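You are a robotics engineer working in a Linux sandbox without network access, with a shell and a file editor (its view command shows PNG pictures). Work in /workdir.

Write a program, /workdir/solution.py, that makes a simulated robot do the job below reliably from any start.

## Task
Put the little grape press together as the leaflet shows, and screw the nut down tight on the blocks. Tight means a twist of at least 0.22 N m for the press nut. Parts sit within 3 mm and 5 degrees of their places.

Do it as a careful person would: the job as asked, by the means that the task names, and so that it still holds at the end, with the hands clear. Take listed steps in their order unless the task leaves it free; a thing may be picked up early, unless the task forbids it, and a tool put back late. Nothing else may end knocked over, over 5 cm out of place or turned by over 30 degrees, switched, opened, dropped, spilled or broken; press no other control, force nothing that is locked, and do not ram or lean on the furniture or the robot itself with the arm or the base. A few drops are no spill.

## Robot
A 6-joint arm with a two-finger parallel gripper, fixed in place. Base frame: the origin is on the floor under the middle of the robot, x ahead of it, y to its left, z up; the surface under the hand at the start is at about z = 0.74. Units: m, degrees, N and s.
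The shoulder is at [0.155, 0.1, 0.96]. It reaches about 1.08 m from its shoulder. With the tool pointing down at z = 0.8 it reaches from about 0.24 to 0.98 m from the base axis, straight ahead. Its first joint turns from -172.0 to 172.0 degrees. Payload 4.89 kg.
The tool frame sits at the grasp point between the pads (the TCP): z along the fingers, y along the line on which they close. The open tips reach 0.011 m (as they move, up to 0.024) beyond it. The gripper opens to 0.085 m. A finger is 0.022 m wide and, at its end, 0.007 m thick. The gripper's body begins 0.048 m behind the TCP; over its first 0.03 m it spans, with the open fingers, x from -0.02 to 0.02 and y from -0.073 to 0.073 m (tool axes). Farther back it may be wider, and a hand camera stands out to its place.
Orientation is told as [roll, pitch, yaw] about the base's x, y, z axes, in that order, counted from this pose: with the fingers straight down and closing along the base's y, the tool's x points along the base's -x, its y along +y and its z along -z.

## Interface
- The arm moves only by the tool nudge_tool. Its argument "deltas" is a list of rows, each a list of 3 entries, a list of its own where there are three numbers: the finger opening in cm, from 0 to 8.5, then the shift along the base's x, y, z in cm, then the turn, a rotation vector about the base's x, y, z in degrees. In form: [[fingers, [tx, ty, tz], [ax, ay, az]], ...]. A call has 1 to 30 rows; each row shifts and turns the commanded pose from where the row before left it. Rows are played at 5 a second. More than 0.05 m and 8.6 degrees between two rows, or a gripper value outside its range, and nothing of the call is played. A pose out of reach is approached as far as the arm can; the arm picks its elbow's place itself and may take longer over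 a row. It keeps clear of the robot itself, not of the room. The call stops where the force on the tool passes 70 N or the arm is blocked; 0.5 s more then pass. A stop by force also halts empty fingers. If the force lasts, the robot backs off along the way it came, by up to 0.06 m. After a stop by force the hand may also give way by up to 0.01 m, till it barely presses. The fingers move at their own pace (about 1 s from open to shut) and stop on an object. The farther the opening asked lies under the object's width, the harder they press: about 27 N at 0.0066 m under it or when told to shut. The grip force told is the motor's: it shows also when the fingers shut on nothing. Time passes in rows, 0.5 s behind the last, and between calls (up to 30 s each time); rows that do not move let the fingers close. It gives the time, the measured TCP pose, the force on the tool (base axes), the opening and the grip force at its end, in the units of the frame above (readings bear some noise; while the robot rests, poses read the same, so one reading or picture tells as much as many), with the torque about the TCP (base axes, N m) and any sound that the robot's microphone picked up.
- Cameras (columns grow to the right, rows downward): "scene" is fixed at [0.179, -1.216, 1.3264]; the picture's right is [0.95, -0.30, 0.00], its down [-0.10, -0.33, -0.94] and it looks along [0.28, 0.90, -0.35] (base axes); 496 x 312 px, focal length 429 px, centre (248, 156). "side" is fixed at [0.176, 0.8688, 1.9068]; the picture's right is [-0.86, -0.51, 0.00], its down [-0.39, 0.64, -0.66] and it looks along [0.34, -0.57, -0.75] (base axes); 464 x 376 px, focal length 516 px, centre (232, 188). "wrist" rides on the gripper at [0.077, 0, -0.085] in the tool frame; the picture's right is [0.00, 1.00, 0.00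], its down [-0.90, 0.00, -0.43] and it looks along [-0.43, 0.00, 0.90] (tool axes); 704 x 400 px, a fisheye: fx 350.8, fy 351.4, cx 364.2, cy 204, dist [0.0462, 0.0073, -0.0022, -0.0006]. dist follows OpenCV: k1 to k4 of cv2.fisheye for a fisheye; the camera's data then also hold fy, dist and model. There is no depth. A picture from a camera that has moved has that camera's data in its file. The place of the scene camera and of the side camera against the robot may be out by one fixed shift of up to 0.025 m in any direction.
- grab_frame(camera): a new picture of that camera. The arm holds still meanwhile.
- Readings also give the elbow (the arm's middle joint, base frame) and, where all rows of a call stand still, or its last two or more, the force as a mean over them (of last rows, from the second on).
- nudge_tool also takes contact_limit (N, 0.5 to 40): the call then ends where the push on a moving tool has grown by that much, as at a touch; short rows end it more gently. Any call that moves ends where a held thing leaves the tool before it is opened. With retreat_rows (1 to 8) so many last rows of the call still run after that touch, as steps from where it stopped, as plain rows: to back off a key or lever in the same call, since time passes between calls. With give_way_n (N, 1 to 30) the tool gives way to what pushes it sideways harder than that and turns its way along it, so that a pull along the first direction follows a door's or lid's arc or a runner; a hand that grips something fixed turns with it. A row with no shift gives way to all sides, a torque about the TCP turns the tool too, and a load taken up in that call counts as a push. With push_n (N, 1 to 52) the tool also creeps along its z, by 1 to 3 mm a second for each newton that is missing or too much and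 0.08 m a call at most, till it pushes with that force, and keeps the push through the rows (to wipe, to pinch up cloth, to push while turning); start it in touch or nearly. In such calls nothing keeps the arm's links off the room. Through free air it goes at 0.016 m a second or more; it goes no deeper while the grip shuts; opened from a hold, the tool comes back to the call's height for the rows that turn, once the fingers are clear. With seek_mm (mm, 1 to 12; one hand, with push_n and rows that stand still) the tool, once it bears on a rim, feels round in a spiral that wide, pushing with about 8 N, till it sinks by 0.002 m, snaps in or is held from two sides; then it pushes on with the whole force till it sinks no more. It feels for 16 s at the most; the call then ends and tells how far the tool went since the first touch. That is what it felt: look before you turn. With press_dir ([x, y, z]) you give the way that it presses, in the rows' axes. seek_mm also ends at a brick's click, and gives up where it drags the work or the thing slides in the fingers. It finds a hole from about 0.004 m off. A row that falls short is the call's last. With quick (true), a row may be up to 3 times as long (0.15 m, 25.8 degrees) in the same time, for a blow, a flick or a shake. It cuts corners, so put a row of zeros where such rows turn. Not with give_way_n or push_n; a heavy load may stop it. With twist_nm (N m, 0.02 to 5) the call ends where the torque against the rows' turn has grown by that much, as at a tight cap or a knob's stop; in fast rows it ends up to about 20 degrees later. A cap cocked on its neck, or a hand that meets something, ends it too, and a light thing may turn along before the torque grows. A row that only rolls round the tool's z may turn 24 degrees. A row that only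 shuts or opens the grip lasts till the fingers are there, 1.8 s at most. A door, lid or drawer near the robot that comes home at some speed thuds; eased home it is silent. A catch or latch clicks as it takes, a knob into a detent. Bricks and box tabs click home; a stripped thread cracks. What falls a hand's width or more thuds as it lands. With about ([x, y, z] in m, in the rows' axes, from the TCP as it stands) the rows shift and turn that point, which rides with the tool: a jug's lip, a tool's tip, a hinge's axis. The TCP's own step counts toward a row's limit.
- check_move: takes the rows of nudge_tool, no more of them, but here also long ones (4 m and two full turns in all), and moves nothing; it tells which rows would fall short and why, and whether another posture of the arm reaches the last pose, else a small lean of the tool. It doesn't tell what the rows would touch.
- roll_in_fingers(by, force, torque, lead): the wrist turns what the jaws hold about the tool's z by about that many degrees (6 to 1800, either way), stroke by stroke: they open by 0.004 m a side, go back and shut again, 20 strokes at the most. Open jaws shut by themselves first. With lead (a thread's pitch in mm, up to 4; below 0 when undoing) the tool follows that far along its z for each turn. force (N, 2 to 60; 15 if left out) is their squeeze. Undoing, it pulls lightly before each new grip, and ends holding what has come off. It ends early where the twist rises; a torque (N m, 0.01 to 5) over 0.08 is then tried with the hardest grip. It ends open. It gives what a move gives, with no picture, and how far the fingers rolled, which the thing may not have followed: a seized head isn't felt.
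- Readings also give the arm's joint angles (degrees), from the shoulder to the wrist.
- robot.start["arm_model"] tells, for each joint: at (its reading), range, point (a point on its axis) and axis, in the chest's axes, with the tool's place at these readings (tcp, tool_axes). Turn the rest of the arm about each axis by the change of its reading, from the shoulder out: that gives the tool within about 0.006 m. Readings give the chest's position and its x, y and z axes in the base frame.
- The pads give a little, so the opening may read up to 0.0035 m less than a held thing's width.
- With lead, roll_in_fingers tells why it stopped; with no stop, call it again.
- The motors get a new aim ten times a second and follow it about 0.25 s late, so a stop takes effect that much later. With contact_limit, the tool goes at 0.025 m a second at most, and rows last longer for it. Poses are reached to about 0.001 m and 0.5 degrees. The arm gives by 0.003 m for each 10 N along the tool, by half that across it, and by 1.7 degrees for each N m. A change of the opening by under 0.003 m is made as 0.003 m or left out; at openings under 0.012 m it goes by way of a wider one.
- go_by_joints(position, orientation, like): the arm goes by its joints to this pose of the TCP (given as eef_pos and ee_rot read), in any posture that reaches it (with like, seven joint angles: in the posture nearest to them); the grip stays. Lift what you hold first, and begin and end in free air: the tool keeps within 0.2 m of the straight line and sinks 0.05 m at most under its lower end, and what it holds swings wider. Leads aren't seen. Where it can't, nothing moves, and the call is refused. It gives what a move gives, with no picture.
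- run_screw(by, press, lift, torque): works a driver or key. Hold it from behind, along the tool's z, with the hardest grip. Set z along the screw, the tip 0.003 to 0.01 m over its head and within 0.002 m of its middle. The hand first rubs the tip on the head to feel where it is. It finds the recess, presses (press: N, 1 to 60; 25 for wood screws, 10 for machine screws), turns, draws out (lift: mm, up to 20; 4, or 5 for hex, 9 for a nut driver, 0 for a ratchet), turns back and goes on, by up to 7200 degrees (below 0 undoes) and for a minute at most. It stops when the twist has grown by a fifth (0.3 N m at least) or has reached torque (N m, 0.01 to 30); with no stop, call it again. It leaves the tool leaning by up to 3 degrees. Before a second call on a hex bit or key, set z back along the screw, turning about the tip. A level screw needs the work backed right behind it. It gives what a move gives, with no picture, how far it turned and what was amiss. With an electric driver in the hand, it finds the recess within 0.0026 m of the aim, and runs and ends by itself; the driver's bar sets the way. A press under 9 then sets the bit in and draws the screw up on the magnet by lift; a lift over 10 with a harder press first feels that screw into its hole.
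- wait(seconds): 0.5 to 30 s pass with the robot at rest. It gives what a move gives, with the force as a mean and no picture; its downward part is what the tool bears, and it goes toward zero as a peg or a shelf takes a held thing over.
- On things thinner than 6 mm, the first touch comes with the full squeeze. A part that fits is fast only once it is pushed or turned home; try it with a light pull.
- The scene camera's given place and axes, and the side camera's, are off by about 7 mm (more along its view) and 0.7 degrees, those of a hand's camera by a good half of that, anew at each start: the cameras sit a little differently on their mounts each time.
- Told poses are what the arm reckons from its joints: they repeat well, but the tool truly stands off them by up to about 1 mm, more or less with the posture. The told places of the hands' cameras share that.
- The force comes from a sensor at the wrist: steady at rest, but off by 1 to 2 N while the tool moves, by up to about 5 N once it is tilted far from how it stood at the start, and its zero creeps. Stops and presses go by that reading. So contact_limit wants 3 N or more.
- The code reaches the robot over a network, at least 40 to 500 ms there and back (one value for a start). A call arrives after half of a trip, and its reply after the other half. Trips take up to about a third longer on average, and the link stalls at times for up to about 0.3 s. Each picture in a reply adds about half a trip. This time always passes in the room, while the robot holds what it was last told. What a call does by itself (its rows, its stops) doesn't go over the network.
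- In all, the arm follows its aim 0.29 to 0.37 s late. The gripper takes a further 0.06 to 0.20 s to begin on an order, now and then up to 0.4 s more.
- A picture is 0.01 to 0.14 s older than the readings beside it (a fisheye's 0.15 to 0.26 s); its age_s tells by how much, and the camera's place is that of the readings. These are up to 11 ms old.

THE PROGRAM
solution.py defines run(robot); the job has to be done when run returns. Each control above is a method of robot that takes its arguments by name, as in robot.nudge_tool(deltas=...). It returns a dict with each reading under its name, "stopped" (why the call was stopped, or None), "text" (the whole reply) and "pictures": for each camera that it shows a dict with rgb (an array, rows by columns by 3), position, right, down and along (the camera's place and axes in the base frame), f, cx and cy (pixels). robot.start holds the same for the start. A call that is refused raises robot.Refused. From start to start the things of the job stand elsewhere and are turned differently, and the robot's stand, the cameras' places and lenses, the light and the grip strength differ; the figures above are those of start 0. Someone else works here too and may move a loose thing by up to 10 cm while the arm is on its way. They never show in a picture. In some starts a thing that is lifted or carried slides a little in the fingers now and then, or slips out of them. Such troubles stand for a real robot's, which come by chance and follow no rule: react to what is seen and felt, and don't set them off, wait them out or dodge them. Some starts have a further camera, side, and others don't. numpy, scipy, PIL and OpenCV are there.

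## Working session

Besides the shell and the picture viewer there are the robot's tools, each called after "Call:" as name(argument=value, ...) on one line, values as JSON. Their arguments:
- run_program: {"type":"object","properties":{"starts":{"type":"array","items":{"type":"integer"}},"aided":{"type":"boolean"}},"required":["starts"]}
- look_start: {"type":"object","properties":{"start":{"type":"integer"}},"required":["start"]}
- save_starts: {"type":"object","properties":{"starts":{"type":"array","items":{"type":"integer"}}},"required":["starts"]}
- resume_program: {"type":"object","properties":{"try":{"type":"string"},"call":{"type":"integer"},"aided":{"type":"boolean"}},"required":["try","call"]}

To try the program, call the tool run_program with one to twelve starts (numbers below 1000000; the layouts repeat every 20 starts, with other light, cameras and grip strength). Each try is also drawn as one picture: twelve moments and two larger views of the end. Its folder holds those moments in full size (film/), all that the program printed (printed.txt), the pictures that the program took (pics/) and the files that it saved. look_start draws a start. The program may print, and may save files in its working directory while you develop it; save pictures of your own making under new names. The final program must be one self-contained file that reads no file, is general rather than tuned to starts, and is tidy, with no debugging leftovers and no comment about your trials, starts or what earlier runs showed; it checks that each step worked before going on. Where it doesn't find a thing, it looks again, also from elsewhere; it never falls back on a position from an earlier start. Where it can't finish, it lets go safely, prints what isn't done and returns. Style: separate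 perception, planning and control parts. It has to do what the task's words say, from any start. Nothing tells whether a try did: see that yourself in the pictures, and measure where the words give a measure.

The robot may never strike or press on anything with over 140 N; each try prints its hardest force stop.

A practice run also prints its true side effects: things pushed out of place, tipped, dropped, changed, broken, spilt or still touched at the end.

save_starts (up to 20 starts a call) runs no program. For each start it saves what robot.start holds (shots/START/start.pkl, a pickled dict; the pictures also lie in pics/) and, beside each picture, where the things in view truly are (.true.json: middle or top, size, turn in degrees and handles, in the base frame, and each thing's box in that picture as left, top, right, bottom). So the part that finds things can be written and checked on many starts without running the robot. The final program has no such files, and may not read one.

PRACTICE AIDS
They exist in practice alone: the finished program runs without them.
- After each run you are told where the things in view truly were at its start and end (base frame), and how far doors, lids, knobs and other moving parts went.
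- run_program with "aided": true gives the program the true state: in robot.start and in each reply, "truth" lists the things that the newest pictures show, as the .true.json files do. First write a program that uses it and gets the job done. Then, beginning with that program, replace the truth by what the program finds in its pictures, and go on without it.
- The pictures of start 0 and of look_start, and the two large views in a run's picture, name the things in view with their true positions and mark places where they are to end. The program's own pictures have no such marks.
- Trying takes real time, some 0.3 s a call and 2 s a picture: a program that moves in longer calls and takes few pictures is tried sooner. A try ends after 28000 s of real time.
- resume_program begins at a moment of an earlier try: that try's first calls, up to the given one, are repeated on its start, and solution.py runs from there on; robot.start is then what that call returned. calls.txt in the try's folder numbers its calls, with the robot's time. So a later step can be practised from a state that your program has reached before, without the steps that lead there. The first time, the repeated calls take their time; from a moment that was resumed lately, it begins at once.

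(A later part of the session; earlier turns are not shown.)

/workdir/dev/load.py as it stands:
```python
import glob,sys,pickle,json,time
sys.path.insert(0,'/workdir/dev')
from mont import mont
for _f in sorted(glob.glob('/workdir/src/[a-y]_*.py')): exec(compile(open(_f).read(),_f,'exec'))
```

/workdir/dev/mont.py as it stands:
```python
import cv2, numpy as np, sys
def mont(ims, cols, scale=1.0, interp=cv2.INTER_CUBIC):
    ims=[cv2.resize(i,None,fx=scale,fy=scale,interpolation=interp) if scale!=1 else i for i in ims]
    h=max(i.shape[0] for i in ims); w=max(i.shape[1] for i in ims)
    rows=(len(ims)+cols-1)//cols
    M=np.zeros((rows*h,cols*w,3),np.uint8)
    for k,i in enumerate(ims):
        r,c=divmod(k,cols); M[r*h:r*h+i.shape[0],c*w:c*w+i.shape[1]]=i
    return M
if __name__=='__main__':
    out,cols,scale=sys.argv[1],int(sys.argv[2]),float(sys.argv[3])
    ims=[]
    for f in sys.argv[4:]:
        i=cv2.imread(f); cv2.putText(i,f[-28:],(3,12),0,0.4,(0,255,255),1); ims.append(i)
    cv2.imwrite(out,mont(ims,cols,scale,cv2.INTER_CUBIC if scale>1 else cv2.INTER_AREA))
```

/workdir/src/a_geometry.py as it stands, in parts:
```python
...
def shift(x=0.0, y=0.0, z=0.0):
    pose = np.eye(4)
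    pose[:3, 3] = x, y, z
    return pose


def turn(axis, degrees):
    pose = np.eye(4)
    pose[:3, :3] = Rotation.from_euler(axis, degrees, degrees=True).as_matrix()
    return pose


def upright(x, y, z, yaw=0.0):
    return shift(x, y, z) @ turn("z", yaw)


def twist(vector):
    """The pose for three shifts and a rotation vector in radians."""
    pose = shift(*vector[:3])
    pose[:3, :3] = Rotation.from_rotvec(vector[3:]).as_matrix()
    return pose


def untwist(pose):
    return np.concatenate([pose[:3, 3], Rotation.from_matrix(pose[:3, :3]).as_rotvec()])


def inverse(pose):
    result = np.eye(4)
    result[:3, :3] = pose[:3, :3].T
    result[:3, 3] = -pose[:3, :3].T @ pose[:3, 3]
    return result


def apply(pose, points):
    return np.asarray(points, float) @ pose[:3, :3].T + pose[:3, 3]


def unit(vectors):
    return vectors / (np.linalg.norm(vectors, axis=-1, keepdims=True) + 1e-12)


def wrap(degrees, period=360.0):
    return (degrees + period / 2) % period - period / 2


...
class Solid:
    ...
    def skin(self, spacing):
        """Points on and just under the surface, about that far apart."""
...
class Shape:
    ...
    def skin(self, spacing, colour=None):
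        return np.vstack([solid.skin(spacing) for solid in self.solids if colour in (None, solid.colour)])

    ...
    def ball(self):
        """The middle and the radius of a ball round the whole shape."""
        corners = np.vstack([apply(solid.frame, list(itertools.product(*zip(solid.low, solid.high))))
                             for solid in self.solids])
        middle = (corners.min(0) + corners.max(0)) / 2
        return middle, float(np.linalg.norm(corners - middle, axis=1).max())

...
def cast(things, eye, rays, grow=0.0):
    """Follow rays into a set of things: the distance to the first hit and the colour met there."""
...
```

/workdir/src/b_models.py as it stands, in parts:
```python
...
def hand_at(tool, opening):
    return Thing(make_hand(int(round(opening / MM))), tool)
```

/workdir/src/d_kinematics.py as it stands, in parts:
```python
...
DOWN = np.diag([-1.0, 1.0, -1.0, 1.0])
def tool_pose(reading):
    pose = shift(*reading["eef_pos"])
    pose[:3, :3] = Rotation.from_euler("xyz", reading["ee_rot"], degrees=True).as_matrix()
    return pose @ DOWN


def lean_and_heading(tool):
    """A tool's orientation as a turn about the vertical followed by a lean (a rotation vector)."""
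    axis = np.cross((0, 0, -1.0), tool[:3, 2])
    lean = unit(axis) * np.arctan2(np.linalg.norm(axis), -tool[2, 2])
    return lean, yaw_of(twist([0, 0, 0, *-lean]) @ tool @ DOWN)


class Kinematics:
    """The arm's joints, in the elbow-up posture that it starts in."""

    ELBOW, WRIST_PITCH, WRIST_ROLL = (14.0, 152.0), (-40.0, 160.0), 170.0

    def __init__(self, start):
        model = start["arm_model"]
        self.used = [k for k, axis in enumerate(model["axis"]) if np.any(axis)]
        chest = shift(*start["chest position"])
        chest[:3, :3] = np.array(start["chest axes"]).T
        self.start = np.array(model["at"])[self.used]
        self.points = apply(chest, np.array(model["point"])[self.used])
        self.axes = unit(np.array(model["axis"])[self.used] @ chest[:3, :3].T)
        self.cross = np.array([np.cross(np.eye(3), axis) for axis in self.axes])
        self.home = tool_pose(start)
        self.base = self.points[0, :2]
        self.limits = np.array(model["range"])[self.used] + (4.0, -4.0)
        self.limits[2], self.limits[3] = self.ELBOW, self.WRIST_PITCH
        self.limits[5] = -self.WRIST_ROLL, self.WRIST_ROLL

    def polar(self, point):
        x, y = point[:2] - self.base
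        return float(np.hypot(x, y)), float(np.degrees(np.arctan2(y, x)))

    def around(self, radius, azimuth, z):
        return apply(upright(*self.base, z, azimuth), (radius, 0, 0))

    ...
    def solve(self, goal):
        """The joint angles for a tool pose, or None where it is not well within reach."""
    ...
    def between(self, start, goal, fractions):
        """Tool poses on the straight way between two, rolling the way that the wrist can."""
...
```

```bash
cd /workdir; sed -i 's/(14.0, 152.0), (-40.0, 160.0), 170.0/(14.0, 152.0), (20.0, 220.0), 170.0/' src/d_kinematics.py
cat > src/c_perception.py <<'E'


# ======================================================================================
# Perception
# ======================================================================================

def ramp(values, low, high):
    return np.clip((values - low) / (high - low), 0.0, 1.0)


def sample(image, pixels, interpolation=cv2.INTER_LINEAR):
    """Look up an image at an array of pixels; outside it reads zero."""
    flat = pixels.reshape(-1, 2).astype(np.float32)
    grid = np.resize(flat, (-(-len(flat) // 1024), 1024, 2))
    values = cv2.remap(image, grid, None, interpolation).reshape(-1, *image.shape[2:])
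    return values[:len(flat)].reshape(*pixels.shape[:-1], *image.shape[2:])


class Optics:
    """What is learnt about a camera: how it really sits on its mount, and its colour cast."""

    def __init__(self):
        self.offset, self.grey = np.eye(4), np.zeros(2, np.float32)


class View:
    """One picture. For the wrist camera, the opening tells where the fingers hide it."""

    def __init__(self, picture, optics, opening=None):
        axes = np.array([picture[name] for name in ("right", "down", "along")]).T
        self.told = shift(*picture["position"])
        self.told[:3, :3] = Rotation.from_matrix(axes).as_matrix()
        self.optics, self.opening = optics, opening
        self.focal = np.array([picture["f"], picture.get("fy", picture["f"])])
        self.centre = np.array([picture["cx"], picture["cy"]])
        self.distortion = np.array(picture["dist"]) if picture.get("model") == "fisheye" else None
        self.rgb = np.asarray(picture["rgb"])
        self.size = np.array(self.rgb.shape[1::-1])

    @property
    def pose(self):
        return self.told @ self.optics.offset

    @property
    def eye(self):
        return self.pose[:3, 3]

    @property
    def tool(self):
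        return self.told @ inverse(CAMERA_ON_TOOL)

    @property
    def hand(self):
        return [] if self.opening is None else [hand_at(self.tool, self.opening)]

    def _bend(self, angle):
        if self.distortion is None:
            return np.tan(np.minimum(angle, 1.4))
        return angle * np.polyval([*self.distortion[::-1], 1.0], np.minimum(angle, 1.4) ** 2)

    def project(self, points, pose=None):
        local = apply(inverse(self.pose if pose is None else pose), points)
        aside = np.hypot(local[..., 0], local[..., 1]) + 1e-12
        return local[..., :2] * (self._bend(np.arctan2(aside, local[..., 2])) / aside)[..., None] * self.focal + self.centre

    def rays(self, pixels):
        flat = (pixels - self.centre) / self.focal
        aside, table = np.linalg.norm(flat, axis=-1) + 1e-12, np.linspace(0, 1.4, 600)
        angle = np.interp(aside, self._bend(table), table)
        local = np.concatenate([flat * (np.sin(angle) / aside)[..., None], np.cos(angle)[..., None]], -1)
        return local @ self.pose[:3, :3].T

    def shows(self, pixels, margin=2.0):
        return np.all((pixels > margin) & (pixels < self.size - 1 - margin), axis=-1)

    @functools.cached_property
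    def image(self):
        return cv2.GaussianBlur(self.rgb.astype(np.float32), (0, 0), 0.6)

    @functools.cached_property
    def clear(self):
        """One where the hand hides nothing, zero elsewhere."""
        columns, rows = np.meshgrid(*(np.arange(1.5, size, 4) for size in self.size))
        rays = self.rays(np.stack([columns, rows], -1).reshape(-1, 2))
        free = np.isinf(cast(self.hand, self.eye, rays, mm(2))[0]).reshape(rows.shape)
        return cv2.resize(free.astype(np.float32), tuple(self.size))

    @property
    def chroma(self):
        """The logarithms of red over green and of green over blue."""
        levels = np.log(cv2.GaussianBlur(self.image, (0, 0), 0.6) + 6.0)
        return levels[..., :2] - levels[..., 1:]

    @functools.lru_cache(maxsize=64)
    def _likeness(self, colour, grey):
        redness, yellowness = np.moveaxis(self.chroma - grey, -1, 0)
        reddish = ramp(redness - 1.6 * yellowness, -0.1, 0.15)
        if colour == RED:
            likeness = reddish * ramp(redness, 0.15, 0.35)
        else:
            likeness = (1 - reddish) * ramp(yellowness + 0.5 * redness, 0.14, 0.32) * ramp(redness, -0.03, 0.05)
        return ((2 * likeness - 1) * self.clear).astype(np.float32)

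    def likeness(self, colour):
        """From -1 to 1, how much each pixel has that colour; zero where the hand is."""
        return self._likeness(colour, tuple(self.optics.grey))

    def edge_field(self, blur):
        """How strongly edges run each way: the two traceless parts of the structure tensor."""
        across, down = (cv2.Sobel(self.image, cv2.CV_32F, *order, scale=0.125) for order in ((1, 0), (0, 1)))
        xx, yy, xy = (across * across).sum(2), (down * down).sum(2), (across * down).sum(2)
        return cv2.GaussianBlur(np.dstack([xx - yy, 2 * xy]) / (xx + yy + 60.0)[..., None], (0, 0), blur)


# ---- Finding things by their colour and outline ----------------------------------------

def square_grid(centre, half, step, z):
    line = np.arange(-half, half + 1) * step
    x, y = np.meshgrid(centre[0] + line, centre[1] + line)
    return np.stack([x, y, np.full(x.shape, z)], -1)


def outline_kernel(shape, pose, eye, half, step):
    """The shape's outline on the level through its middle: positive inside, negative on a band round it."""
    level = apply(pose, shape.ball[0])[2]

    def shadow(points):
        points = apply(pose, points)
        points = eye + (points - eye) * ((level - eye[2]) / (points[:, 2] - eye[2]))[:, None]
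        cells = np.clip(np.round((points[:, :2] - pose[:2, 3]) / step).astype(int) + half, 0, 2 * half)
        mask = np.zeros((2 * half + 1, 2 * half + 1), np.uint8)
        mask[cells[:, 1], cells[:, 0]] = 1
        return cv2.morphologyEx(mask, cv2.MORPH_CLOSE, np.ones((2, 2), np.uint8), anchor=(-1, -1)) | mask

    inside, whole = shadow(shape.skin(step, shape.colour)), shadow(shape.skin(step))
    near, far = (cv2.dilate(whole, cv2.getStructuringElement(cv2.MORPH_ELLIPSE, (size, size))) for size in (3, 9))
    band = far - near
    return (inside / inside.sum() - band / band.sum()).astype(np.float32) / 2


def cell_size(shape):
    return mm(2.0) if shape.ball[1] < mm(90) else mm(3.5)


def best_views(views, point, radius, count):
    """The views that show the surroundings of a point whole, near and from above."""
    ring = point + radius * np.array([(0, 0, 0), (1, 0, 0), (-1, 0, 0), (0, 1, 0), (0, -1, 0)])
    ranked = []
    for view in views:
        sight, shown = view.eye - point, sample(view.clear, view.project(ring)).mean()
        if shown > 0.7:
            ranked.append((shown ** 4 * unit(sight)[2] ** 2 / np.linalg.norm(sight), len(ranked), view))
    return [view for *_, view in sorted(ranked, reverse=True)[:count]]


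def match_outline(views, shape, rest, spot, spread, yaws=range(0, 360, 10)):
    """The best pose of a shape within a spread round a spot, and its score (1 is perfect).

    `rest` is the shape's pose when it lies at the origin, on the table.
    """
    step, middle = cell_size(shape), apply(rest, shape.ball[0])
    rest = shift(-middle[0], -middle[1]) @ rest
    views = best_views(views, np.array([*spot[:2], middle[2]]), 0.6 * shape.ball[1], 3)
    if not views:
        return None, 0.0
    half, slack = int(1.4 * shape.ball[1] / step) + 6, int(spread / step)
    best = (None, 0.0)
    maps = {}
    for yaw in yaws:
        pose, scores = upright(*spot[:2], 0, yaw) @ rest, 0.0
        grid = square_grid(pose[:2, 3], half + slack, step, middle[2])
        for view in views:
            likeness = sample(view.likeness(shape.colour), view.project(grid))
            scores = scores + cv2.matchTemplate(likeness, outline_kernel(shape, pose, view.eye, half, step), cv2.TM_CCORR)
        row, column = np.unravel_index(np.argmax(scores), scores.shape)
        if scores[row, column] / len(views) > best[1]:
            best = shift((column - slack) * step, (row - slack) * step) @ pose, float(scores[row, column]) / len(views)
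    return best
E
python3 - <<'E'
exec(open('/workdir/dev/load.py').read())
for i in range(20):
    st=pickle.load(open(f'/workdir/shots/{i}/start.pkl','rb'))
    v=View(st['pictures']['scene'],Optics())
    tr=[t for t in json.load(open(f'/workdir/shots/{i}/pics/000_scene.true.json'))['things'] if t['name']=='grape press'][0]
    r=v.rays(v.centre); p=v.eye+r*(0.78-v.eye[2])/r[2]
    K=Kinematics(st)
    # red mass
    L=v.likeness(RED); g=square_grid((0.06,0),110,.01,.79); m=sample(L,v.project(g)); m=ndimage.gaussian_filter(np.maximum(m,0),6)
    rad=np.hypot(g[...,0]-.06,g[...,1]); m[(rad<.3)|(rad>1.0)]=0
    k=np.unravel_index(m.argmax(),m.shape)
    print(i,np.round(K.polar(p),2),np.round(K.polar(np.array(tr['centre'])),2),(g[k][:2]-tr['centre'][:2]).round(3),m.max().round(2))
E
```

```text
0 [ 0.6  19.55] [0.51 1.24] [0.005 0.019] 0.75
1 [ 0.57 -5.9 ] [0.43 6.72] [-0.015 -0.02 ] 0.82
2 [  0.67 -56.95] [  0.73 -55.73] [0.047 0.006] 0.82
3 [  0.75 -17.41] [0.67 0.52] [-0.019  0.014] 0.82
4 [  0.73 -58.57] [  0.73 -59.23] [-0.013  0.026] 0.81
5 [ 0.74 48.28] [ 0.65 40.28] [ 0.012 -0.012] 0.81
6 [ 0.89 19.19] [ 0.74 -5.79] [0.029 0.025] 0.86
7 [0.67 3.19] [ 0.67 -3.16] [0.02  0.017] 0.83
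8 [  0.52 -17.  ] [  0.67 -14.56] [0.003 0.018] 0.84
9 [ 0.72 52.89] [ 0.81 49.45] [-0.027  0.004] 0.81
10 [  1.04 -15.23] [0.59 4.67] [0.001 0.022] 0.84
11 [0.63 7.9 ] [0.62 1.37] [0.008 0.005] 0.84
12 [ 1.09 20.24] [ 0.63 45.59] [ 0.096 -0.013] 0.68
13 [ 0.66 16.  ] [0.54 1.16] [0.011 0.039] 0.85
14 [  1.23 -16.79] [ 0.77 -1.93] [ 0.028 -0.034] 0.81
15 [ 0.62 -6.74] [ 0.68 -0.08] [0.014 0.001] 0.78
16 [0.67 4.18] [ 0.74 -4.25] [ 0.01  -0.015] 0.81
17 [  0.79 -69.84] [  0.67 -57.67] [ 0.02  -0.051] 0.85
18 [  0.75 -26.  ] [ 0.59 -6.9 ] [-0.008  0.001] 0.81
19 [  0.87 -14.6 ] [ 0.65 -3.11] [-0.007 -0.035] 0.82
```

```bash
cd /workdir; cat > src/f_arm.py <<'E'


# ======================================================================================
# Control
# ======================================================================================

class Trouble(Exception):
    """A step did not work."""


class Arm:
    """Sends the tool through poses, and keeps track of the pose that was last commanded."""

    def __init__(self, robot):
        self.robot, self.reading = robot, robot.start
        self.kinematics = Kinematics(robot.start)
        self.optics = Optics()
        self.aim, self.asked_opening = self.tool, WIDEST

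    @property
    def tool(self):
        return tool_pose(self.reading)

    @property
    def opening(self):
        return self.reading["gripper_width"]

    def _nudge(self, poses, **options):
        rows, before = [], self.aim
        for pose in poses:
            rows.append([100 * float(self.asked_opening), (100 * (pose[:3, 3] - before[:3, 3])).tolist(),
                         np.degrees(untwist(pose @ inverse(before))[3:]).tolist()])
            before = pose
        self.reading = self.robot.nudge_tool(deltas=rows, **options)
        distance, angle = gap(before, self.tool)
        arrived = not self.reading["stopped"] and distance < mm(3) and angle < 1.5
        self.aim = before @ twist(0.25 * untwist(inverse(before) @ self.tool)) if arrived else self.tool
        return arrived

    def follow(self, poses, **options):
        """Play the poses as rows; tells whether the tool came to the last one."""
        return all(self._nudge(poses[first:first + 30], **options) for first in range(0, len(poses), 30))

    def rows(self, start, goal, pace=mm(40)):
        """A straight move that begins and ends softly, at most a pace a row."""
        probe = self.kinematics.between(start, goal, np.linspace(0, 1, 9))
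        angle = sum(gap(*pair)[1] for pair in itertools.pairwise(probe))
        count = int(np.ceil(1.4 * max(gap(start, goal)[0] / pace, angle / 8.0, 0.5)))
        even = np.arange(1, count + 1) / count
        return self.kinematics.between(start, goal, even - 0.35 * np.sin(2 * np.pi * even) / (2 * np.pi))

    def move(self, *goals, pace=mm(40), settle=0, **options):
        poses = [self.aim]
        for goal in goals:
            poses += self.rows(poses[-1], goal, pace)
        return self.follow(poses[1:] + [poses[-1]] * settle, **options)

    def set_fingers(self, opening):
        self.asked_opening = min(opening, WIDEST)
        self.follow([self.aim])

    def look(self):
        return View(self.robot.grab_frame(camera="wrist")["pictures"]["wrist"], self.optics, self.opening)
E
cat >> src/d_kinematics.py <<'E'


def looking_at(point, distance, heading, slant):
    """The tool pose that aims the camera at a point, along a heading and slanted from the vertical."""
    camera = upright(*point, heading) @ turn("y", -slant) @ DOWN @ turn("z", 90) @ shift(0, 0, -distance)
    return camera @ inverse(CAMERA_ON_TOOL)
E
cat > dev/build.py <<'E'
"""build.py [tail.py ...]: concatenate the sources, and optional development tails, into solution.py"""
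import glob,sys
s=''.join(open(f).read() for f in sorted(glob.glob('/workdir/src/[a-z]_*.py')))
for f in sys.argv[1:]: s+='\n\n'+open(f).read()
open('/workdir/solution.py','w').write(s); compile(s,'solution.py','exec'); print(len(s.splitlines()),'lines')
E
cat > dev/t_gather.py <<'E'
import pickle
def run(robot):
    arm=Arm(robot); K=arm.kinematics; out=[]
    def snap(tag):
        r=robot.grab_frame(camera='wrist'); p=dict(r['pictures']['wrist']); p['tag']=tag; p['opening']=arm.opening; p['truth']=r.get('truth'); out.append(p)
    def go(*g):
        for x in g:
            if K.solve(x) is None: print('unreachable'); return False
        if not arm.move(*g,settle=1): print('short',arm.reading['stopped'],arm.reading['joint angles'])
        return True
    t=[t for t in robot.start['truth'] if t['name']=='grape press'][0]
    P=upright(*t['centre'][:2],.74,t['yaw'])@shift(0,.013,0); r0,az0=K.polar(P[:3,3])
    up=arm.aim.copy(); up[2,3]=1.15; go(up)
    for r,azs in((.48,range(-50,41,18)),(.72,range(40,-51,-18))):
        for a in azs:
            a=a+az0; g=upright(*K.around(r,a,1.15),a)@turn('y',10)@DOWN
            ra,aa=K.polar(arm.aim[:3,3]); n=int(abs(a-aa)//30)
            mids=[upright(*K.around(ra+(r-ra)*(k+1)/(n+1),aa+(a-aa)*(k+1)/(n+1),1.15),aa+(a-aa)*(k+1)/(n+1))@DOWN for k in range(n)]
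            if go(*mids,g): snap('survey')
    c=P[:3,3]+(0,0,.065)
    for d,h,s in((.33,0,25),(.3,0,0),(.33,0,45),(.32,80,25),(.32,150,20),(.32,-80,25)):
        if go(looking_at(c,d,az0+h,s)): snap('press')
    seen={}
    for p in out:
        for t in p['truth']: seen[t['name'],tuple(t['centre'])]=t
    st=np.mean([t['centre'] for t in seen.values() if t['name']=='oak stave'],0); y=[t['yaw'] for t in seen.values() if t['name']=='oak stave'][0]
    a=K.polar(st)[1]
    for h,s in((a+wrap(y-a,180),10),(a+wrap(y-a,180),25),(a+wrap(y+90-a,180),15)):
        g=looking_at(np.array([st[0],st[1],.85]),.24,h,s); hi=g.copy(); hi[2,3]=1.05
        if go(hi,g): snap('rack')
    hi=arm.aim.copy(); hi[2,3]=1.08; go(hi)
    for t in seen.values():
        if t['name'] in('half board','notched block'):
            a=K.polar(np.array(t['centre']))[1]
            g=looking_at(np.array(t['centre']),.3,a,30)
            if np.linalg.norm(g[:2,3]-P[:2,3])<.15: g[2,3]+=.04
            hi=g.copy(); hi[2,3]=1.04; h0=arm.aim.copy(); h0[2,3]=1.04
            if go(h0,hi,g): snap(t['name'])
    for p in out: p['rgb']=cv2.imencode('.png',p['rgb'])[1]
    pickle.dump((out,list(seen.values())),open('gather.pkl','wb'))
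E
python3 dev/build.py dev/t_gather.py; python3 - <<'E'
exec(open('/workdir/dev/load.py').read())
print(looking_at(np.array([.5,0,.74]),.3,0,25.537).round(3))
E
```

```text
794 lines
[[-1.     0.     0.     0.448]
 [-0.     1.    -0.     0.   ]
 [ 0.     0.    -1.     0.927]
 [ 0.     0.     0.     1.   ]]
```

Call:
run_program(starts=[0,17], aided=true)

```text
start 0: the program ran to its end; ended at 111 s after 58 calls; force stops 0; side effects: none; picture: runs/007_start0/film.png
truly, at the start (base frame, m): grape press middle [0.575, 0.011, 0.827], turned 4.0 degrees; half board middle [0.386, 0.067, 0.758], turned 128.0 degrees; half board middle [0.583, -0.351, 0.758], turned -131.0 degrees; notched block middle [0.593, -0.215, 0.759], turned 111.0 degrees; notched block middle [0.431, -0.241, 0.759], turned 130.0 degrees; notched block middle [0.787, -0.06, 0.759], turned 78.0 degrees; notched block middle [0.793, -0.345, 0.759], turned 130.0 degrees; oak stave middle [0.479, 0.317, 0.798], turned -93.0 degrees; oak stave middle [0.476, 0.265, 0.798], turned -93.0 degrees; oak stave middle [0.473, 0.213, 0.798], turned -93.0 degrees; oak stave middle [0.524, 0.314, 0.798], turned -93.0 degrees; oak stave middle [0.521, 0.262, 0.798], turned -93.0 degrees; oak stave middle [0.518, 0.21, 0.798], turned -93.0 degrees; oak stave middle [0.568, 0.312, 0.798], turned -93.0 degrees; oak stave middle [0.566, 0.26, 0.798], turned -93.0 degrees; oak stave middle [0.563, 0.208, 0.798], turned -93.0 degrees
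truly, at the end (base frame, m): grape press middle [0.575, 0.011, 0.827], turned 4.0 degrees; half board middle [0.386, 0.067, 0.758], turned 128.0 degrees; half board middle [0.583, -0.351, 0.758], turned -131.0 degrees; notched block middle [0.593, -0.215, 0.759], turned 111.0 degrees; notched block middle [0.431, -0.241, 0.759], turned 130.0 degrees; notched block middle [0.787, -0.06, 0.759], turned 78.0 degrees; notched block middle [0.793, -0.345, 0.759], turned 130.0 degrees; oak stave middle [0.479, 0.317, 0.798], turned -93.0 degrees; oak stave middle [0.476, 0.265, 0.798], turned -93.0 degrees; oak stave middle [0.473, 0.213, 0.798], turned -93.0 degrees; oak stave middle [0.524, 0.314, 0.798], turned -93.0 degrees; oak stave middle [0.521, 0.262, 0.798], turned -93.0 degrees; oak stave middle [0.518, 0.21, 0.798], turned -93.0 degrees; oak stave middle [0.568, 0.312, 0.798], turned -93.0 degrees; oak stave middle [0.566, 0.26, 0.798], turned -93.0 degrees; oak stave middle [0.563, 0.208, 0.798], turned -93.0 degrees

start 17: the program ran to its end; ended at 104 s after 58 calls; force stops 0; side effects: none; picture: runs/007_start17/film.png
truly, at the start (base frame, m): grape press middle [0.42, -0.569, 0.827], turned -129.0 degrees; half board middle [0.282, -0.427, 0.758], turned 14.0 degrees; half board middle [0.093, -0.756, 0.758], turned -167.0 degrees; notched block middle [0.164, -0.505, 0.759], turned 68.0 degrees; notched block middle [-0.017, -0.81, 0.759], turned -82.0 degrees; notched block middle [0.26, -0.722, 0.759], turned -20.0 degrees; notched block middle [0.215, -0.886, 0.759], turned 26.0 degrees; oak stave middle [0.5, -0.201, 0.798], turned -137.0 degrees; oak stave middle [0.462, -0.237, 0.798], turned -137.0 degrees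; oak stave middle [0.423, -0.272, 0.798], turned -137.0 degrees; oak stave middle [0.53, -0.234, 0.798], turned -137.0 degrees; oak stave middle [0.492, -0.27, 0.798], turned -137.0 degrees; oak stave middle [0.454, -0.305, 0.798], turned -137.0 degrees; oak stave middle [0.561, -0.268, 0.798], turned -137.0 degrees; oak stave middle [0.523, -0.303, 0.798], turned -137.0 degrees; oak stave middle [0.484, -0.338, 0.798], turned -137.0 degrees
truly, at the end (base frame, m): grape press middle [0.42, -0.569, 0.827], turned -129.0 degrees; half board middle [0.282, -0.427, 0.758], turned 14.0 degrees; half board middle [0.093, -0.756, 0.758], turned -167.0 degrees; notched block middle [0.164, -0.505, 0.759], turned 68.0 degrees; notched block middle [-0.017, -0.81, 0.759], turned -82.0 degrees; notched block middle [0.26, -0.722, 0.759], turned -20.0 degrees; notched block middle [0.215, -0.886, 0.759], turned 26.0 degrees; oak stave middle [0.5, -0.201, 0.798], turned -137.0 degrees; oak stave middle [0.462, -0.237, 0.798], turned -137.0 degrees; oak stave middle [0.423, -0.272, 0.798], turned -137.0 degrees; oak stave middle [0.53, -0.234, 0.798], turned -137.0 degrees; oak stave middle [0.492, -0.27, 0.798], turned -137.0 degrees; oak stave middle [0.454, -0.305, 0.798], turned -137.0 degrees; oak stave middle [0.561, -0.268, 0.798], turned -137.0 degrees; oak stave middle [0.523, -0.303, 0.798], turned -137.0 degrees; oak stave middle [0.484, -0.338, 0.798], turned -137.0 degrees
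short None [-112.5, 32.4, 0.0, 46.3, 76.7, 90.1, -88.7]
short None [-112.4, 32.1, 0.0, 46.8, 76.8, 90.1, -88.1]
short None [-116.1, 40.5, 0.0, 31.3, 62.1, 91.7, -10.3]
short None [-116.1, 40.6, 0.0, 31.3, 62.1, 91.7, -10.3]
```

```bash
cd /workdir; cat runs/007_start17/calls.txt | tr '\n' ';'; python3 - <<'E'
exec(open('/workdir/dev/load.py').read())
out,tr=pickle.load(open('runs/007_start17/gather.pkl','rb'))
st=pickle.load(open(f'/workdir/shots/17/start.pkl','rb'));K=Kinematics(st)
for p in out:
    p['rgb']=cv2.imdecode(p['rgb'],1); v=View(p,Optics()); print(p['tag'],np.round(K.polar(v.tool[:3,3]),3),v.tool[2,3].round(3),np.degrees(lean_and_heading(v.tool)[0]).round(1),round(lean_and_heading(v.tool)[1],1))
cv2.imwrite('tmp/v.png',mont([p['rgb'][:,:,::-1] for p in out[:24]],4,.65,cv2.INTER_AREA))
E
```

```text
1 1.9 s nudge_tool;2 3.8 s nudge_tool;3 3.9 s grab_frame;4 4.8 s nudge_tool;5 4.9 s grab_frame;6 9.4 s nudge_tool;7 9.5 s grab_frame;8 11.7 s nudge_tool;9 11.8 s grab_frame;10 13.9 s nudge_tool;11 14.0 s grab_frame;12 16.2 s nudge_tool;13 16.2 s grab_frame;14 19.0 s nudge_tool;15 19.1 s grab_frame;16 21.6 s nudge_tool;17 21.7 s grab_frame;18 24.3 s nudge_tool;19 24.3 s grab_frame;20 26.9 s nudge_tool;21 27.0 s grab_frame;22 29.5 s nudge_tool;23 29.6 s grab_frame;24 32.0 s nudge_tool;25 32.0 s grab_frame;26 33.0 s nudge_tool;27 33.1 s grab_frame;28 38.4 s nudge_tool;29 38.5 s grab_frame;30 41.1 s nudge_tool;31 41.2 s grab_frame;32 45.1 s nudge_tool;33 45.2 s grab_frame;34 48.8 s nudge_tool;35 48.8 s grab_frame;36 55.6 s nudge_tool;37 58.7 s nudge_tool;38 58.8 s grab_frame;39 65.5 s nudge_tool;40 67.4 s nudge_tool;41 67.7 s grab_frame;42 69.8 s nudge_tool;43 69.9 s grab_frame;44 74.7 s nudge_tool;45 74.7 s grab_frame;46 76.5 s nudge_tool;47 80.6 s nudge_tool;48 80.7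 s grab_frame;49 85.8 s nudge_tool;50 85.9 s grab_frame;51 90.3 s nudge_tool;52 90.3 s grab_frame;53 95.5 s nudge_tool;54 95.6 s grab_frame;55 100.1 s nudge_tool;56 100.2 s grab_frame;57 104.0 s nudge_tool;58 104.1 s grab_frame;survey [   0.716 -101.685] 1.15 [ 1.9 -0.5  0. ] -23.7
survey [   0.714 -101.587] 1.15 [ 1.9 -0.5  0. ] -24.2
survey [  0.48 -71.38] 1.15 [9.7 3.2 0. ] -71.3
survey [  0.48  -53.388] 1.15 [8.4 6.  0. ] -53.6
survey [  0.48  -35.305] 1.15 [6.  8.3 0. ] -35.3
survey [  0.48  -17.344] 1.15 [3.3 9.7 0. ] -17.5
survey [  0.72  -17.321] 1.15 [3.3 9.6 0. ] -17.5
survey [  0.72  -35.327] 1.15 [5.8 8.  0. ] -35.3
survey [  0.72  -53.374] 1.15 [7.7 6.1 0. ] -53.1
survey [  0.72  -71.375] 1.15 [9.6 3.3 0. ] -71.2
survey [  0.72  -89.382] 1.15 [9.9 0.2 0. ] -89.2
survey [   0.718 -105.903] 1.15 [ 9.5 -2.7  0. ] -105.7
press [   0.718 -105.9  ] 1.15 [ 9.5 -2.7  0. ] -105.6
press [  0.719 -57.308] 0.996 [21.5 13.9  0. ] -57.8
press [  0.552 -57.264] 0.985 [-16.4 -10.3  -0. ] -57.4
press [  0.678 -62.223] 1.01 [-0.4  0.8  0. ] 22.6
press [  0.721 -58.916] 1.015 [-5.6 -0.2 -0. ] 92.4
press [  0.678 -52.378] 1.011 [ 0.2 -0.5  0. ] -137.2
rack [  0.513 -30.852] 0.985 [-10.5  11.2   0. ] 43.0
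rack [  0.504 -34.737] 0.984 [-0.3  0.7  0. ] 43.1
rack [  0.508 -31.862] 0.986 [7.6 7.3 0. ] -47.1
half board [  0.414 -62.398] 0.941 [-4.  -1.9 -0. ] -62.3
half board [  0.69  -87.464] 0.94 [-4.4  0.1  0. ] -87.6
notched block [  0.448 -78.276] 0.941 [-4.4 -1.  -0. ] -78.3
notched block [  0.747 -95.441] 0.941 [-4.1  0.6  0. ] -95.6
notched block [  0.683 -74.477] 0.941 [-4.3 -1.1 -0. ] -74.5
notched block [  0.833 -80.073] 0.941 [-4.1 -0.6 -0. ] -79.9
```

View /workdir/tmp/v.png

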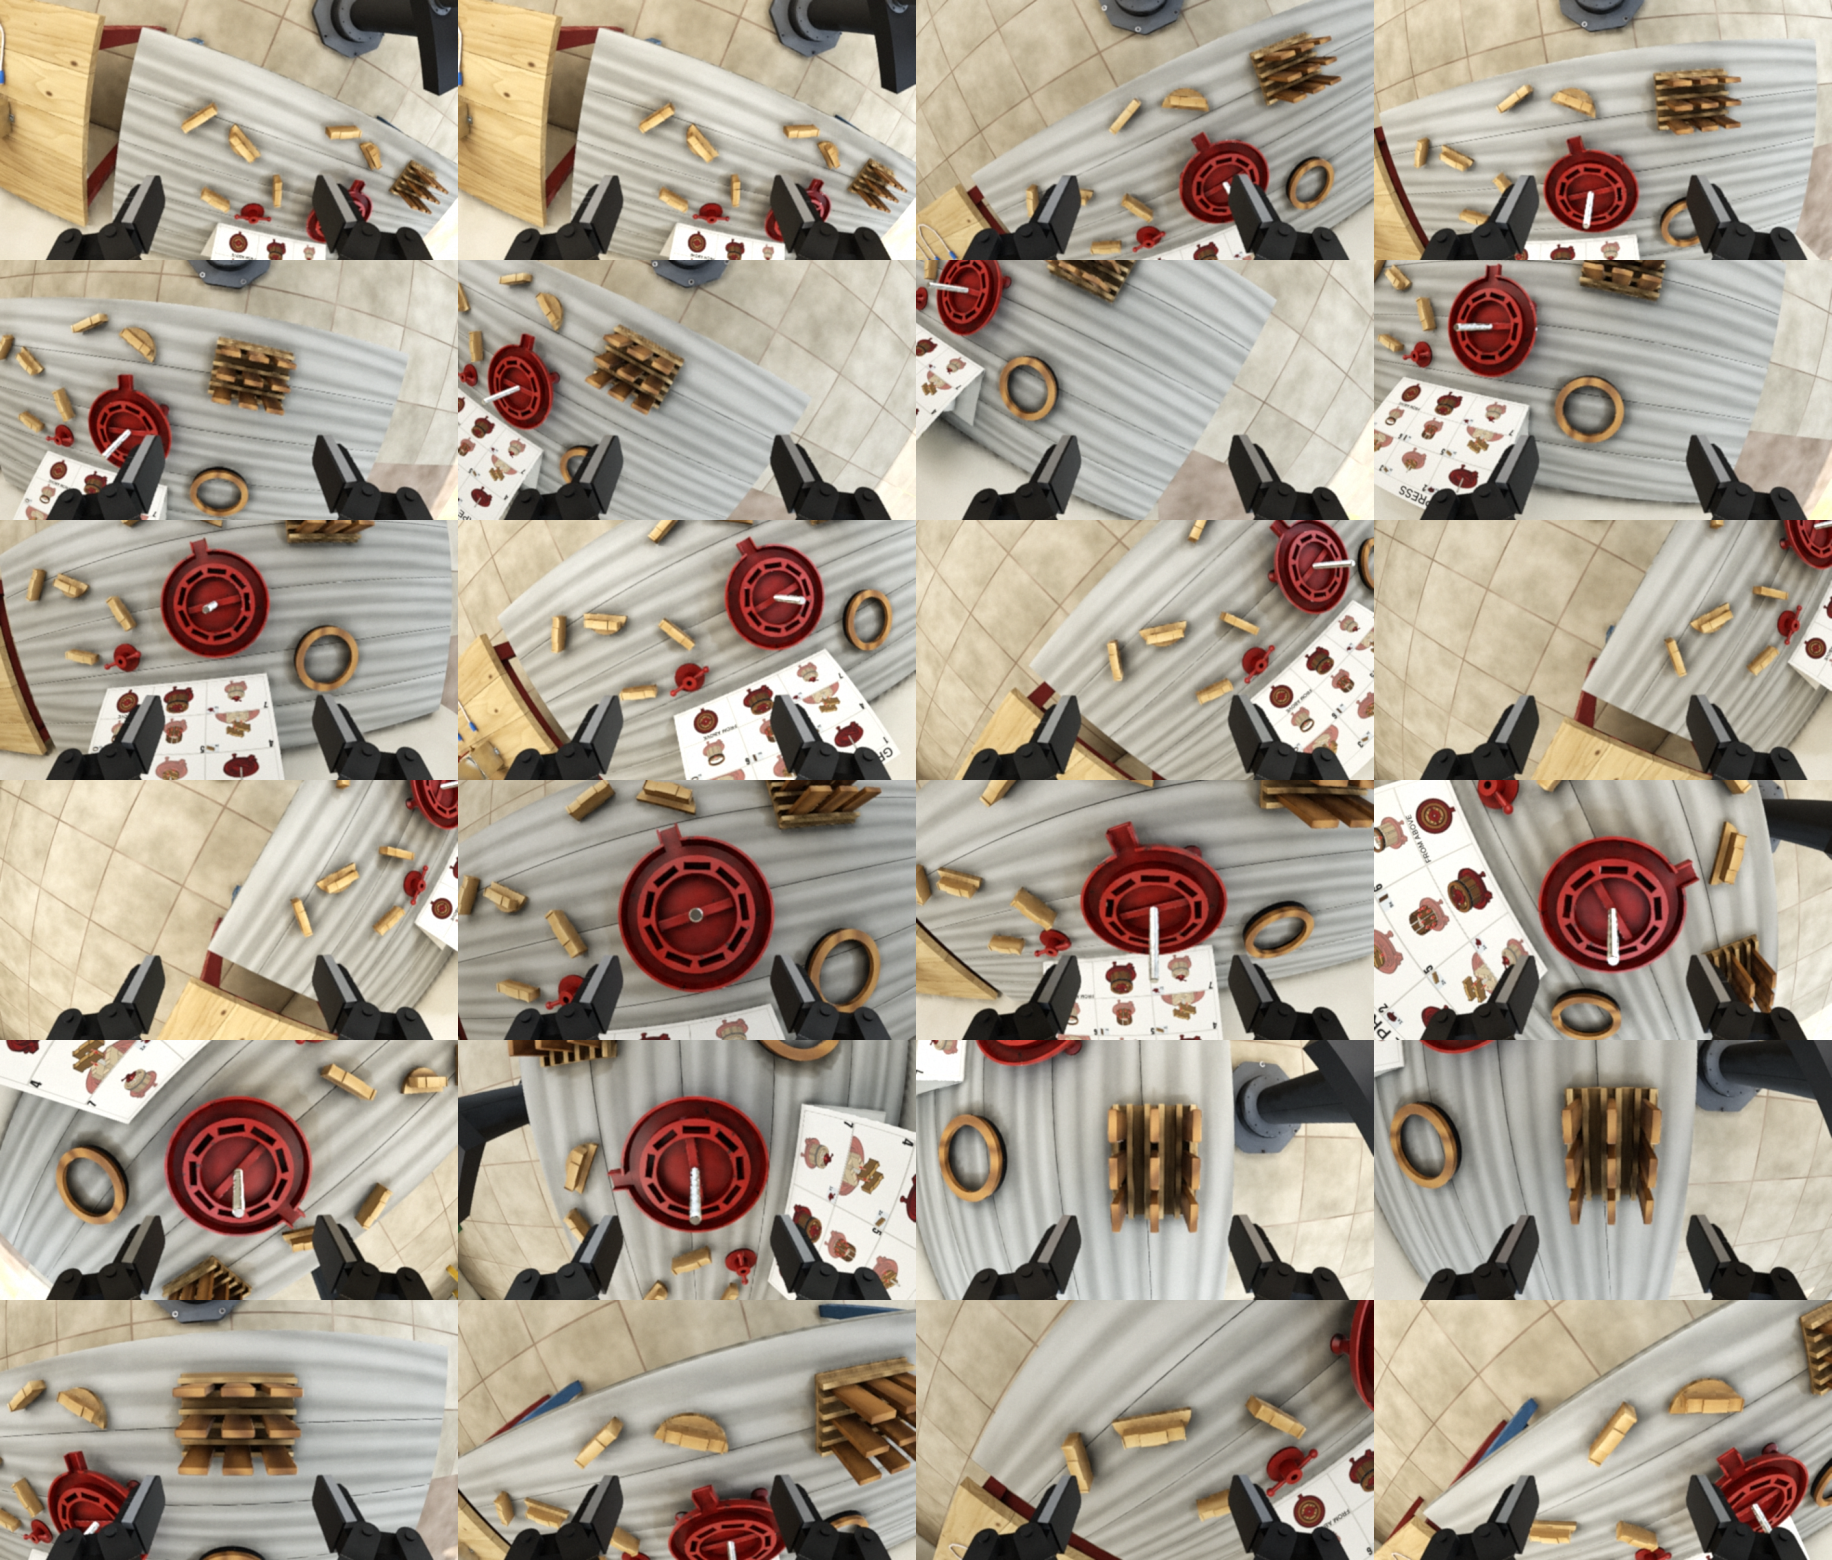

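```bash
cd /workdir; cat > dev/t_probe.py <<'E'
def run(robot):
    arm=Arm(robot); K=arm.kinematics
    def chk(*g):
        poses=[arm.aim]
        for x in g: poses+=K.between(poses[-1],x,np.arange(1,11)/10)
        rows=[[8.5,(100*(b[:3,3]-a[:3,3])).tolist(),np.degrees(untwist(b@inverse(a))[3:]).tolist()] for a,b in itertools.pairwise(poses)]
        r=robot.check_move(deltas=rows); return r
    first=True
    for az in(-90,-97,-104,-111,-125):
        for r in(.45,.6,.75,.85):
            for z in(.79,1.0,1.15):
                g=upright(*K.around(r,az,z),az)@DOWN; a=K.solve(g)
                if a is None: continue
                m=upright(*K.around(r,-80,z),-80)@DOWN
                rep=chk(m,g)
                if first: print(rep); first=False
                print(az,r,z,a.round(0)[:4],rep['text'][:150].replace('\n',' '))
E
python3 dev/build.py dev/t_probe.py
```

```text
771 lines
```

Call:
run_program(starts=[17], aided=true)

```text
start 17: the program ran to its end; ended at 5 s after 55 calls; force stops 0; side effects: none; picture: runs/008_start17/film.png
truly, at the start (base frame, m): grape press middle [0.42, -0.569, 0.827], turned -129.0 degrees; half board middle [0.282, -0.427, 0.758], turned 14.0 degrees; half board middle [0.093, -0.756, 0.758], turned -167.0 degrees; notched block middle [0.164, -0.505, 0.759], turned 68.0 degrees; notched block middle [-0.017, -0.81, 0.759], turned -82.0 degrees; notched block middle [0.26, -0.722, 0.759], turned -20.0 degrees; notched block middle [0.215, -0.886, 0.759], turned 26.0 degrees; oak stave middle [0.5, -0.201, 0.798], turned -137.0 degrees; oak stave middle [0.462, -0.237, 0.798], turned -137.0 degrees; oak stave middle [0.423, -0.272, 0.798], turned -137.0 degrees; oak stave middle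 [0.53, -0.234, 0.798], turned -137.0 degrees; oak stave middle [0.492, -0.27, 0.798], turned -137.0 degrees; oak stave middle [0.454, -0.305, 0.798], turned -137.0 degrees; oak stave middle [0.561, -0.268, 0.798], turned -137.0 degrees; oak stave middle [0.523, -0.303, 0.798], turned -137.0 degrees; oak stave middle [0.484, -0.338, 0.798], turned -137.0 degrees
truly, at the end (base frame, m): grape press middle [0.42, -0.569, 0.827], turned -129.0 degrees; half board middle [0.282, -0.427, 0.758], turned 14.0 degrees; half board middle [0.093, -0.756, 0.758], turned -167.0 degrees; notched block middle [0.164, -0.505, 0.759], turned 68.0 degrees; notched block middle [-0.017, -0.81, 0.759], turned -82.0 degrees; notched block middle [0.26, -0.722, 0.759], turned -20.0 degrees; notched block middle [0.215, -0.886, 0.759], turned 26.0 degrees; oak stave middle [0.5, -0.201, 0.798], turned -137.0 degrees; oak stave middle [0.462, -0.237, 0.798], turned -137.0 degrees; oak stave middle [0.423, -0.272, 0.798], turned -137.0 degrees; oak stave middle [0.53, -0.234, 0.798], turned -137.0 degrees; oak stave middle [0.492, -0.27, 0.798], turned -137.0 degrees; oak stave middle [0.454, -0.305, 0.798], turned -137.0 degrees; oak stave middle [0.561, -0.268, 0.798], turned -137.0 degrees; oak stave middle [0.523, -0.303, 0.798], turned -137.0 degrees; oak stave middle [0.484, -0.338, 0.798], turned -137.0 degrees
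row is in reach
-111 0.75 1.0 [-121.   36.   63.   99.] would fall short: row 18, 19, 20 (row 18: the arm would meet the robot's body; short by 0.04 m and 3.0 degrees; no clear posture reaches the last pose
-111 0.75 1.15 [-121.   37.   39.   76.] would fall short: row 18, 19, 20 (row 18: the arm would meet the robot's body; short by 0.04 m and 3.0 degrees; no clear posture reaches the last pose
-111 0.85 0.79 [-120.   61.   49.  110.] every row is in reach
-111 0.85 1.0 [-120.   55.   29.   84.] every row is in reach
-125 0.45 0.79 [-142.   17.  131.  149.] would fall short: row 14, 15, 16, 17, 18, 19, 20 (row 14: the arm would meet the robot's body; short by 0.034 m and 4.0 degrees; no clear posture reac
-125 0.45 1.0 [-142.   -5.  116.  111.] would fall short: row 13, 14, 15, 16, 17, 18, 19, 20 (row 13: the arm would meet the robot's body; short by 0.024 m and 3.0 degrees; no clear posture 
-125 0.45 1.15 [-142.   -8.   97.   88.] would fall short: row 13, 14, 15, 16, 17, 18, 19, 20 (row 13: the arm would meet the robot's body; short by 0.027 m and 4.0 degrees; no clear posture 
-125 0.6 0.79 [-138.   31.  106.  138.] would fall short: row 14, 15, 16, 17, 18, 19, 20 (row 14: the arm would meet the robot's body; short by 0.017 m and 2.0 degrees; no clear posture reac
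-125 0.6 1.0 [-138.   16.   93.  109.] would fall short: row 15, 16, 17, 18, 19, 20 (row 15: the arm would meet the robot's body; short by 0.02 m and 2.0 degrees; another posture of the arm
-125 0.6 1.15 [-138.   13.   75.   87.] would fall short: row 15, 16, 17, 18, 19, 20 (row 15: the arm would meet the robot's body; short by 0.02 m and 2.0 degrees; another posture of the arm
-125 0.75 0.79 [-135.   47.   77.  124.] would fall short: row 16, 17, 18, 19, 20 (row 16: the arm would meet the robot's body; short by 0.02 m and 2.0 degrees; no clear posture reaches the l
-125 0.75 1.0 [-135.   36.   63.   99.] would fall short: row 15, 16, 17, 18, 19, 20 (row 15: the arm would meet the robot's body; short by 0.032 m and 2.0 degrees; no clear posture reaches 
-125 0.75 1.15 [-135.   37.   39.   76.] would fall short: row 15, 16, 17, 18, 19, 20 (row 15: the arm would meet the robot's body; short by 0.037 m and 3.0 degrees; no clear posture reaches 
-125 0.85 0.79 [-134.   61.   49.  110.] every row is in reach
-125 0.85 1.0 [-134.   55.   29.   84.] would fall short: row 17, 18, 19, 20 (row 17: the arm would meet the robot's body; short by 0.061 m and 4.0 degrees; another posture of the arm reache
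```

```bash
cd /workdir; cut -c1-130 runs/008_start17/printed.txt | head -42; python3 - <<'E'
exec(open('/workdir/dev/load.py').read())
ims=[]
for i in (17,2,4,0):
    st=pickle.load(open(f'shots/{i}/start.pkl','rb')); ims+=[st['pictures']['side']['rgb'][:,:,::-1]]
    print(i,{k:st['pictures'][k]['position'] for k in('scene','side')})
cv2.imwrite('tmp/v.png',mont(ims,2,1.5))
E
```

```text
{'stopped': None, 'text': 'every row is in reach', 'every row is in reach': '', 'truth': [{'name': 'grape press', 'centre': [0.42,
-90 0.45 0.79 [-107.   17.  131.  149.] every row is in reach
-90 0.45 1.0 [-107.   -5.  116.  111.] every row is in reach
-90 0.45 1.15 [-107.   -8.   97.   88.] every row is in reach
-90 0.6 0.79 [-103.   31.  106.  138.] every row is in reach
-90 0.6 1.0 [-103.   16.   93.  109.] every row is in reach
-90 0.6 1.15 [-103.   13.   75.   87.] every row is in reach
-90 0.75 0.79 [-100.   47.   77.  124.] every row is in reach
-90 0.75 1.0 [-100.   36.   63.   99.] every row is in reach
-90 0.75 1.15 [-100.   37.   39.   76.] every row is in reach
-90 0.85 0.79 [-99.  61.  49. 110.] every row is in reach
-90 0.85 1.0 [-99.  55.  29.  84.] every row is in reach
-97 0.45 0.79 [-114.   17.  131.  149.] would fall short: row 20 (row 20: the arm would meet the robot's body; short by 0.011 m an
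-97 0.45 1.0 [-114.   -5.  116.  111.] would fall short: row 19, 20 (row 19: the arm would meet the robot's body; short by 0.012 m
-97 0.45 1.15 [-114.   -8.   97.   88.] would fall short: row 18, 19, 20 (row 18: the arm would meet the robot's body; short by 0.
-97 0.6 0.79 [-110.   31.  106.  138.] every row is in reach
-97 0.6 1.0 [-110.   16.   93.  109.] every row is in reach
-97 0.6 1.15 [-110.   13.   75.   87.] every row is in reach
-97 0.75 0.79 [-107.   47.   77.  124.] every row is in reach
-97 0.75 1.0 [-107.   36.   63.   99.] every row is in reach
-97 0.75 1.15 [-107.   37.   39.   76.] every row is in reach
-97 0.85 0.79 [-106.   61.   49.  110.] every row is in reach
-97 0.85 1.0 [-106.   55.   29.   84.] every row is in reach
-104 0.45 0.79 [-121.   17.  131.  149.] would fall short: row 18, 19, 20 (row 18: the arm would meet the robot's body; short by 0
-104 0.45 1.0 [-121.   -5.  116.  111.] would fall short: row 16, 17, 18, 19, 20 (row 16: the arm would meet the robot's body; sho
-104 0.45 1.15 [-121.   -8.   97.   88.] would fall short: row 16, 17, 18, 19, 20 (row 16: the arm would meet the robot's body; sh
-104 0.6 0.79 [-117.   31.  106.  138.] would fall short: row 18, 19, 20 (row 18: the arm would meet the robot's body; short by 0.
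-104 0.6 1.0 [-117.   16.   93.  109.] would fall short: row 18, 19, 20 (row 18: the arm would meet the robot's body; short by 0.0
-104 0.6 1.15 [-117.   13.   75.   87.] would fall short: row 19, 20 (row 19: the arm would meet the robot's body; short by 0.005 
-104 0.75 0.79 [-114.   47.   77.  124.] every row is in reach
-104 0.75 1.0 [-114.   36.   63.   99.] would fall short: row 20 (row 20: the arm would meet the robot's body; short by 0.013 m an
-104 0.75 1.15 [-114.   37.   39.   76.] would fall short: row 20 (row 20: the arm would meet the robot's body; short by 0.008 m a
-104 0.85 0.79 [-113.   61.   49.  110.] every row is in reach
-104 0.85 1.0 [-113.   55.   29.   84.] every row is in reach
-111 0.45 0.79 [-128.   17.  131.  149.] would fall short: row 16, 17, 18, 19, 20 (row 16: the arm would meet the robot's body; sh
-111 0.45 1.0 [-128.   -5.  116.  111.] would fall short: row 14, 15, 16, 17, 18, 19, 20 (row 14: the arm would meet the robot's b
-111 0.45 1.15 [-128.   -8.   97.   88.] would fall short: row 14, 15, 16, 17, 18, 19, 20 (row 14: the arm would meet the robot's 
-111 0.6 0.79 [-124.   31.  106.  138.] would fall short: row 16, 17, 18, 19, 20 (row 16: the arm would meet the robot's body; sho
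-111 0.6 1.0 [-124.   16.   93.  109.] would fall short: row 17, 18, 19, 20 (row 17: the arm would meet the robot's body; short by
-111 0.6 1.15 [-124.   13.   75.   87.] would fall short: row 17, 18, 19, 20 (row 17: the arm would meet the robot's body; short b
-111 0.75 0.79 [-121.   47.   77.  124.] every row is in reach
-111 0.75 1.0 [-121.   36.   63.   99.] would fall short: row 18, 19, 20 (row 18: the arm would meet the robot's body; short by 0.
17 {'scene': array([0.6632, 0.3139, 1.2164]), 'side': array([0.4021, 0.0865, 1.6849])}
2 {'scene': array([-0.5242, -0.8569,  1.3484]), 'side': array([-0.4248, -0.8056,  2.0311])}
4 {'scene': array([-0.5489, -0.7408,  1.2745]), 'side': array([-0.5782, -0.6302,  1.8916])}
0 {'scene': array([ 0.179 , -1.216 ,  1.3264]), 'side': array([0.176 , 0.8688, 1.9068])}
```

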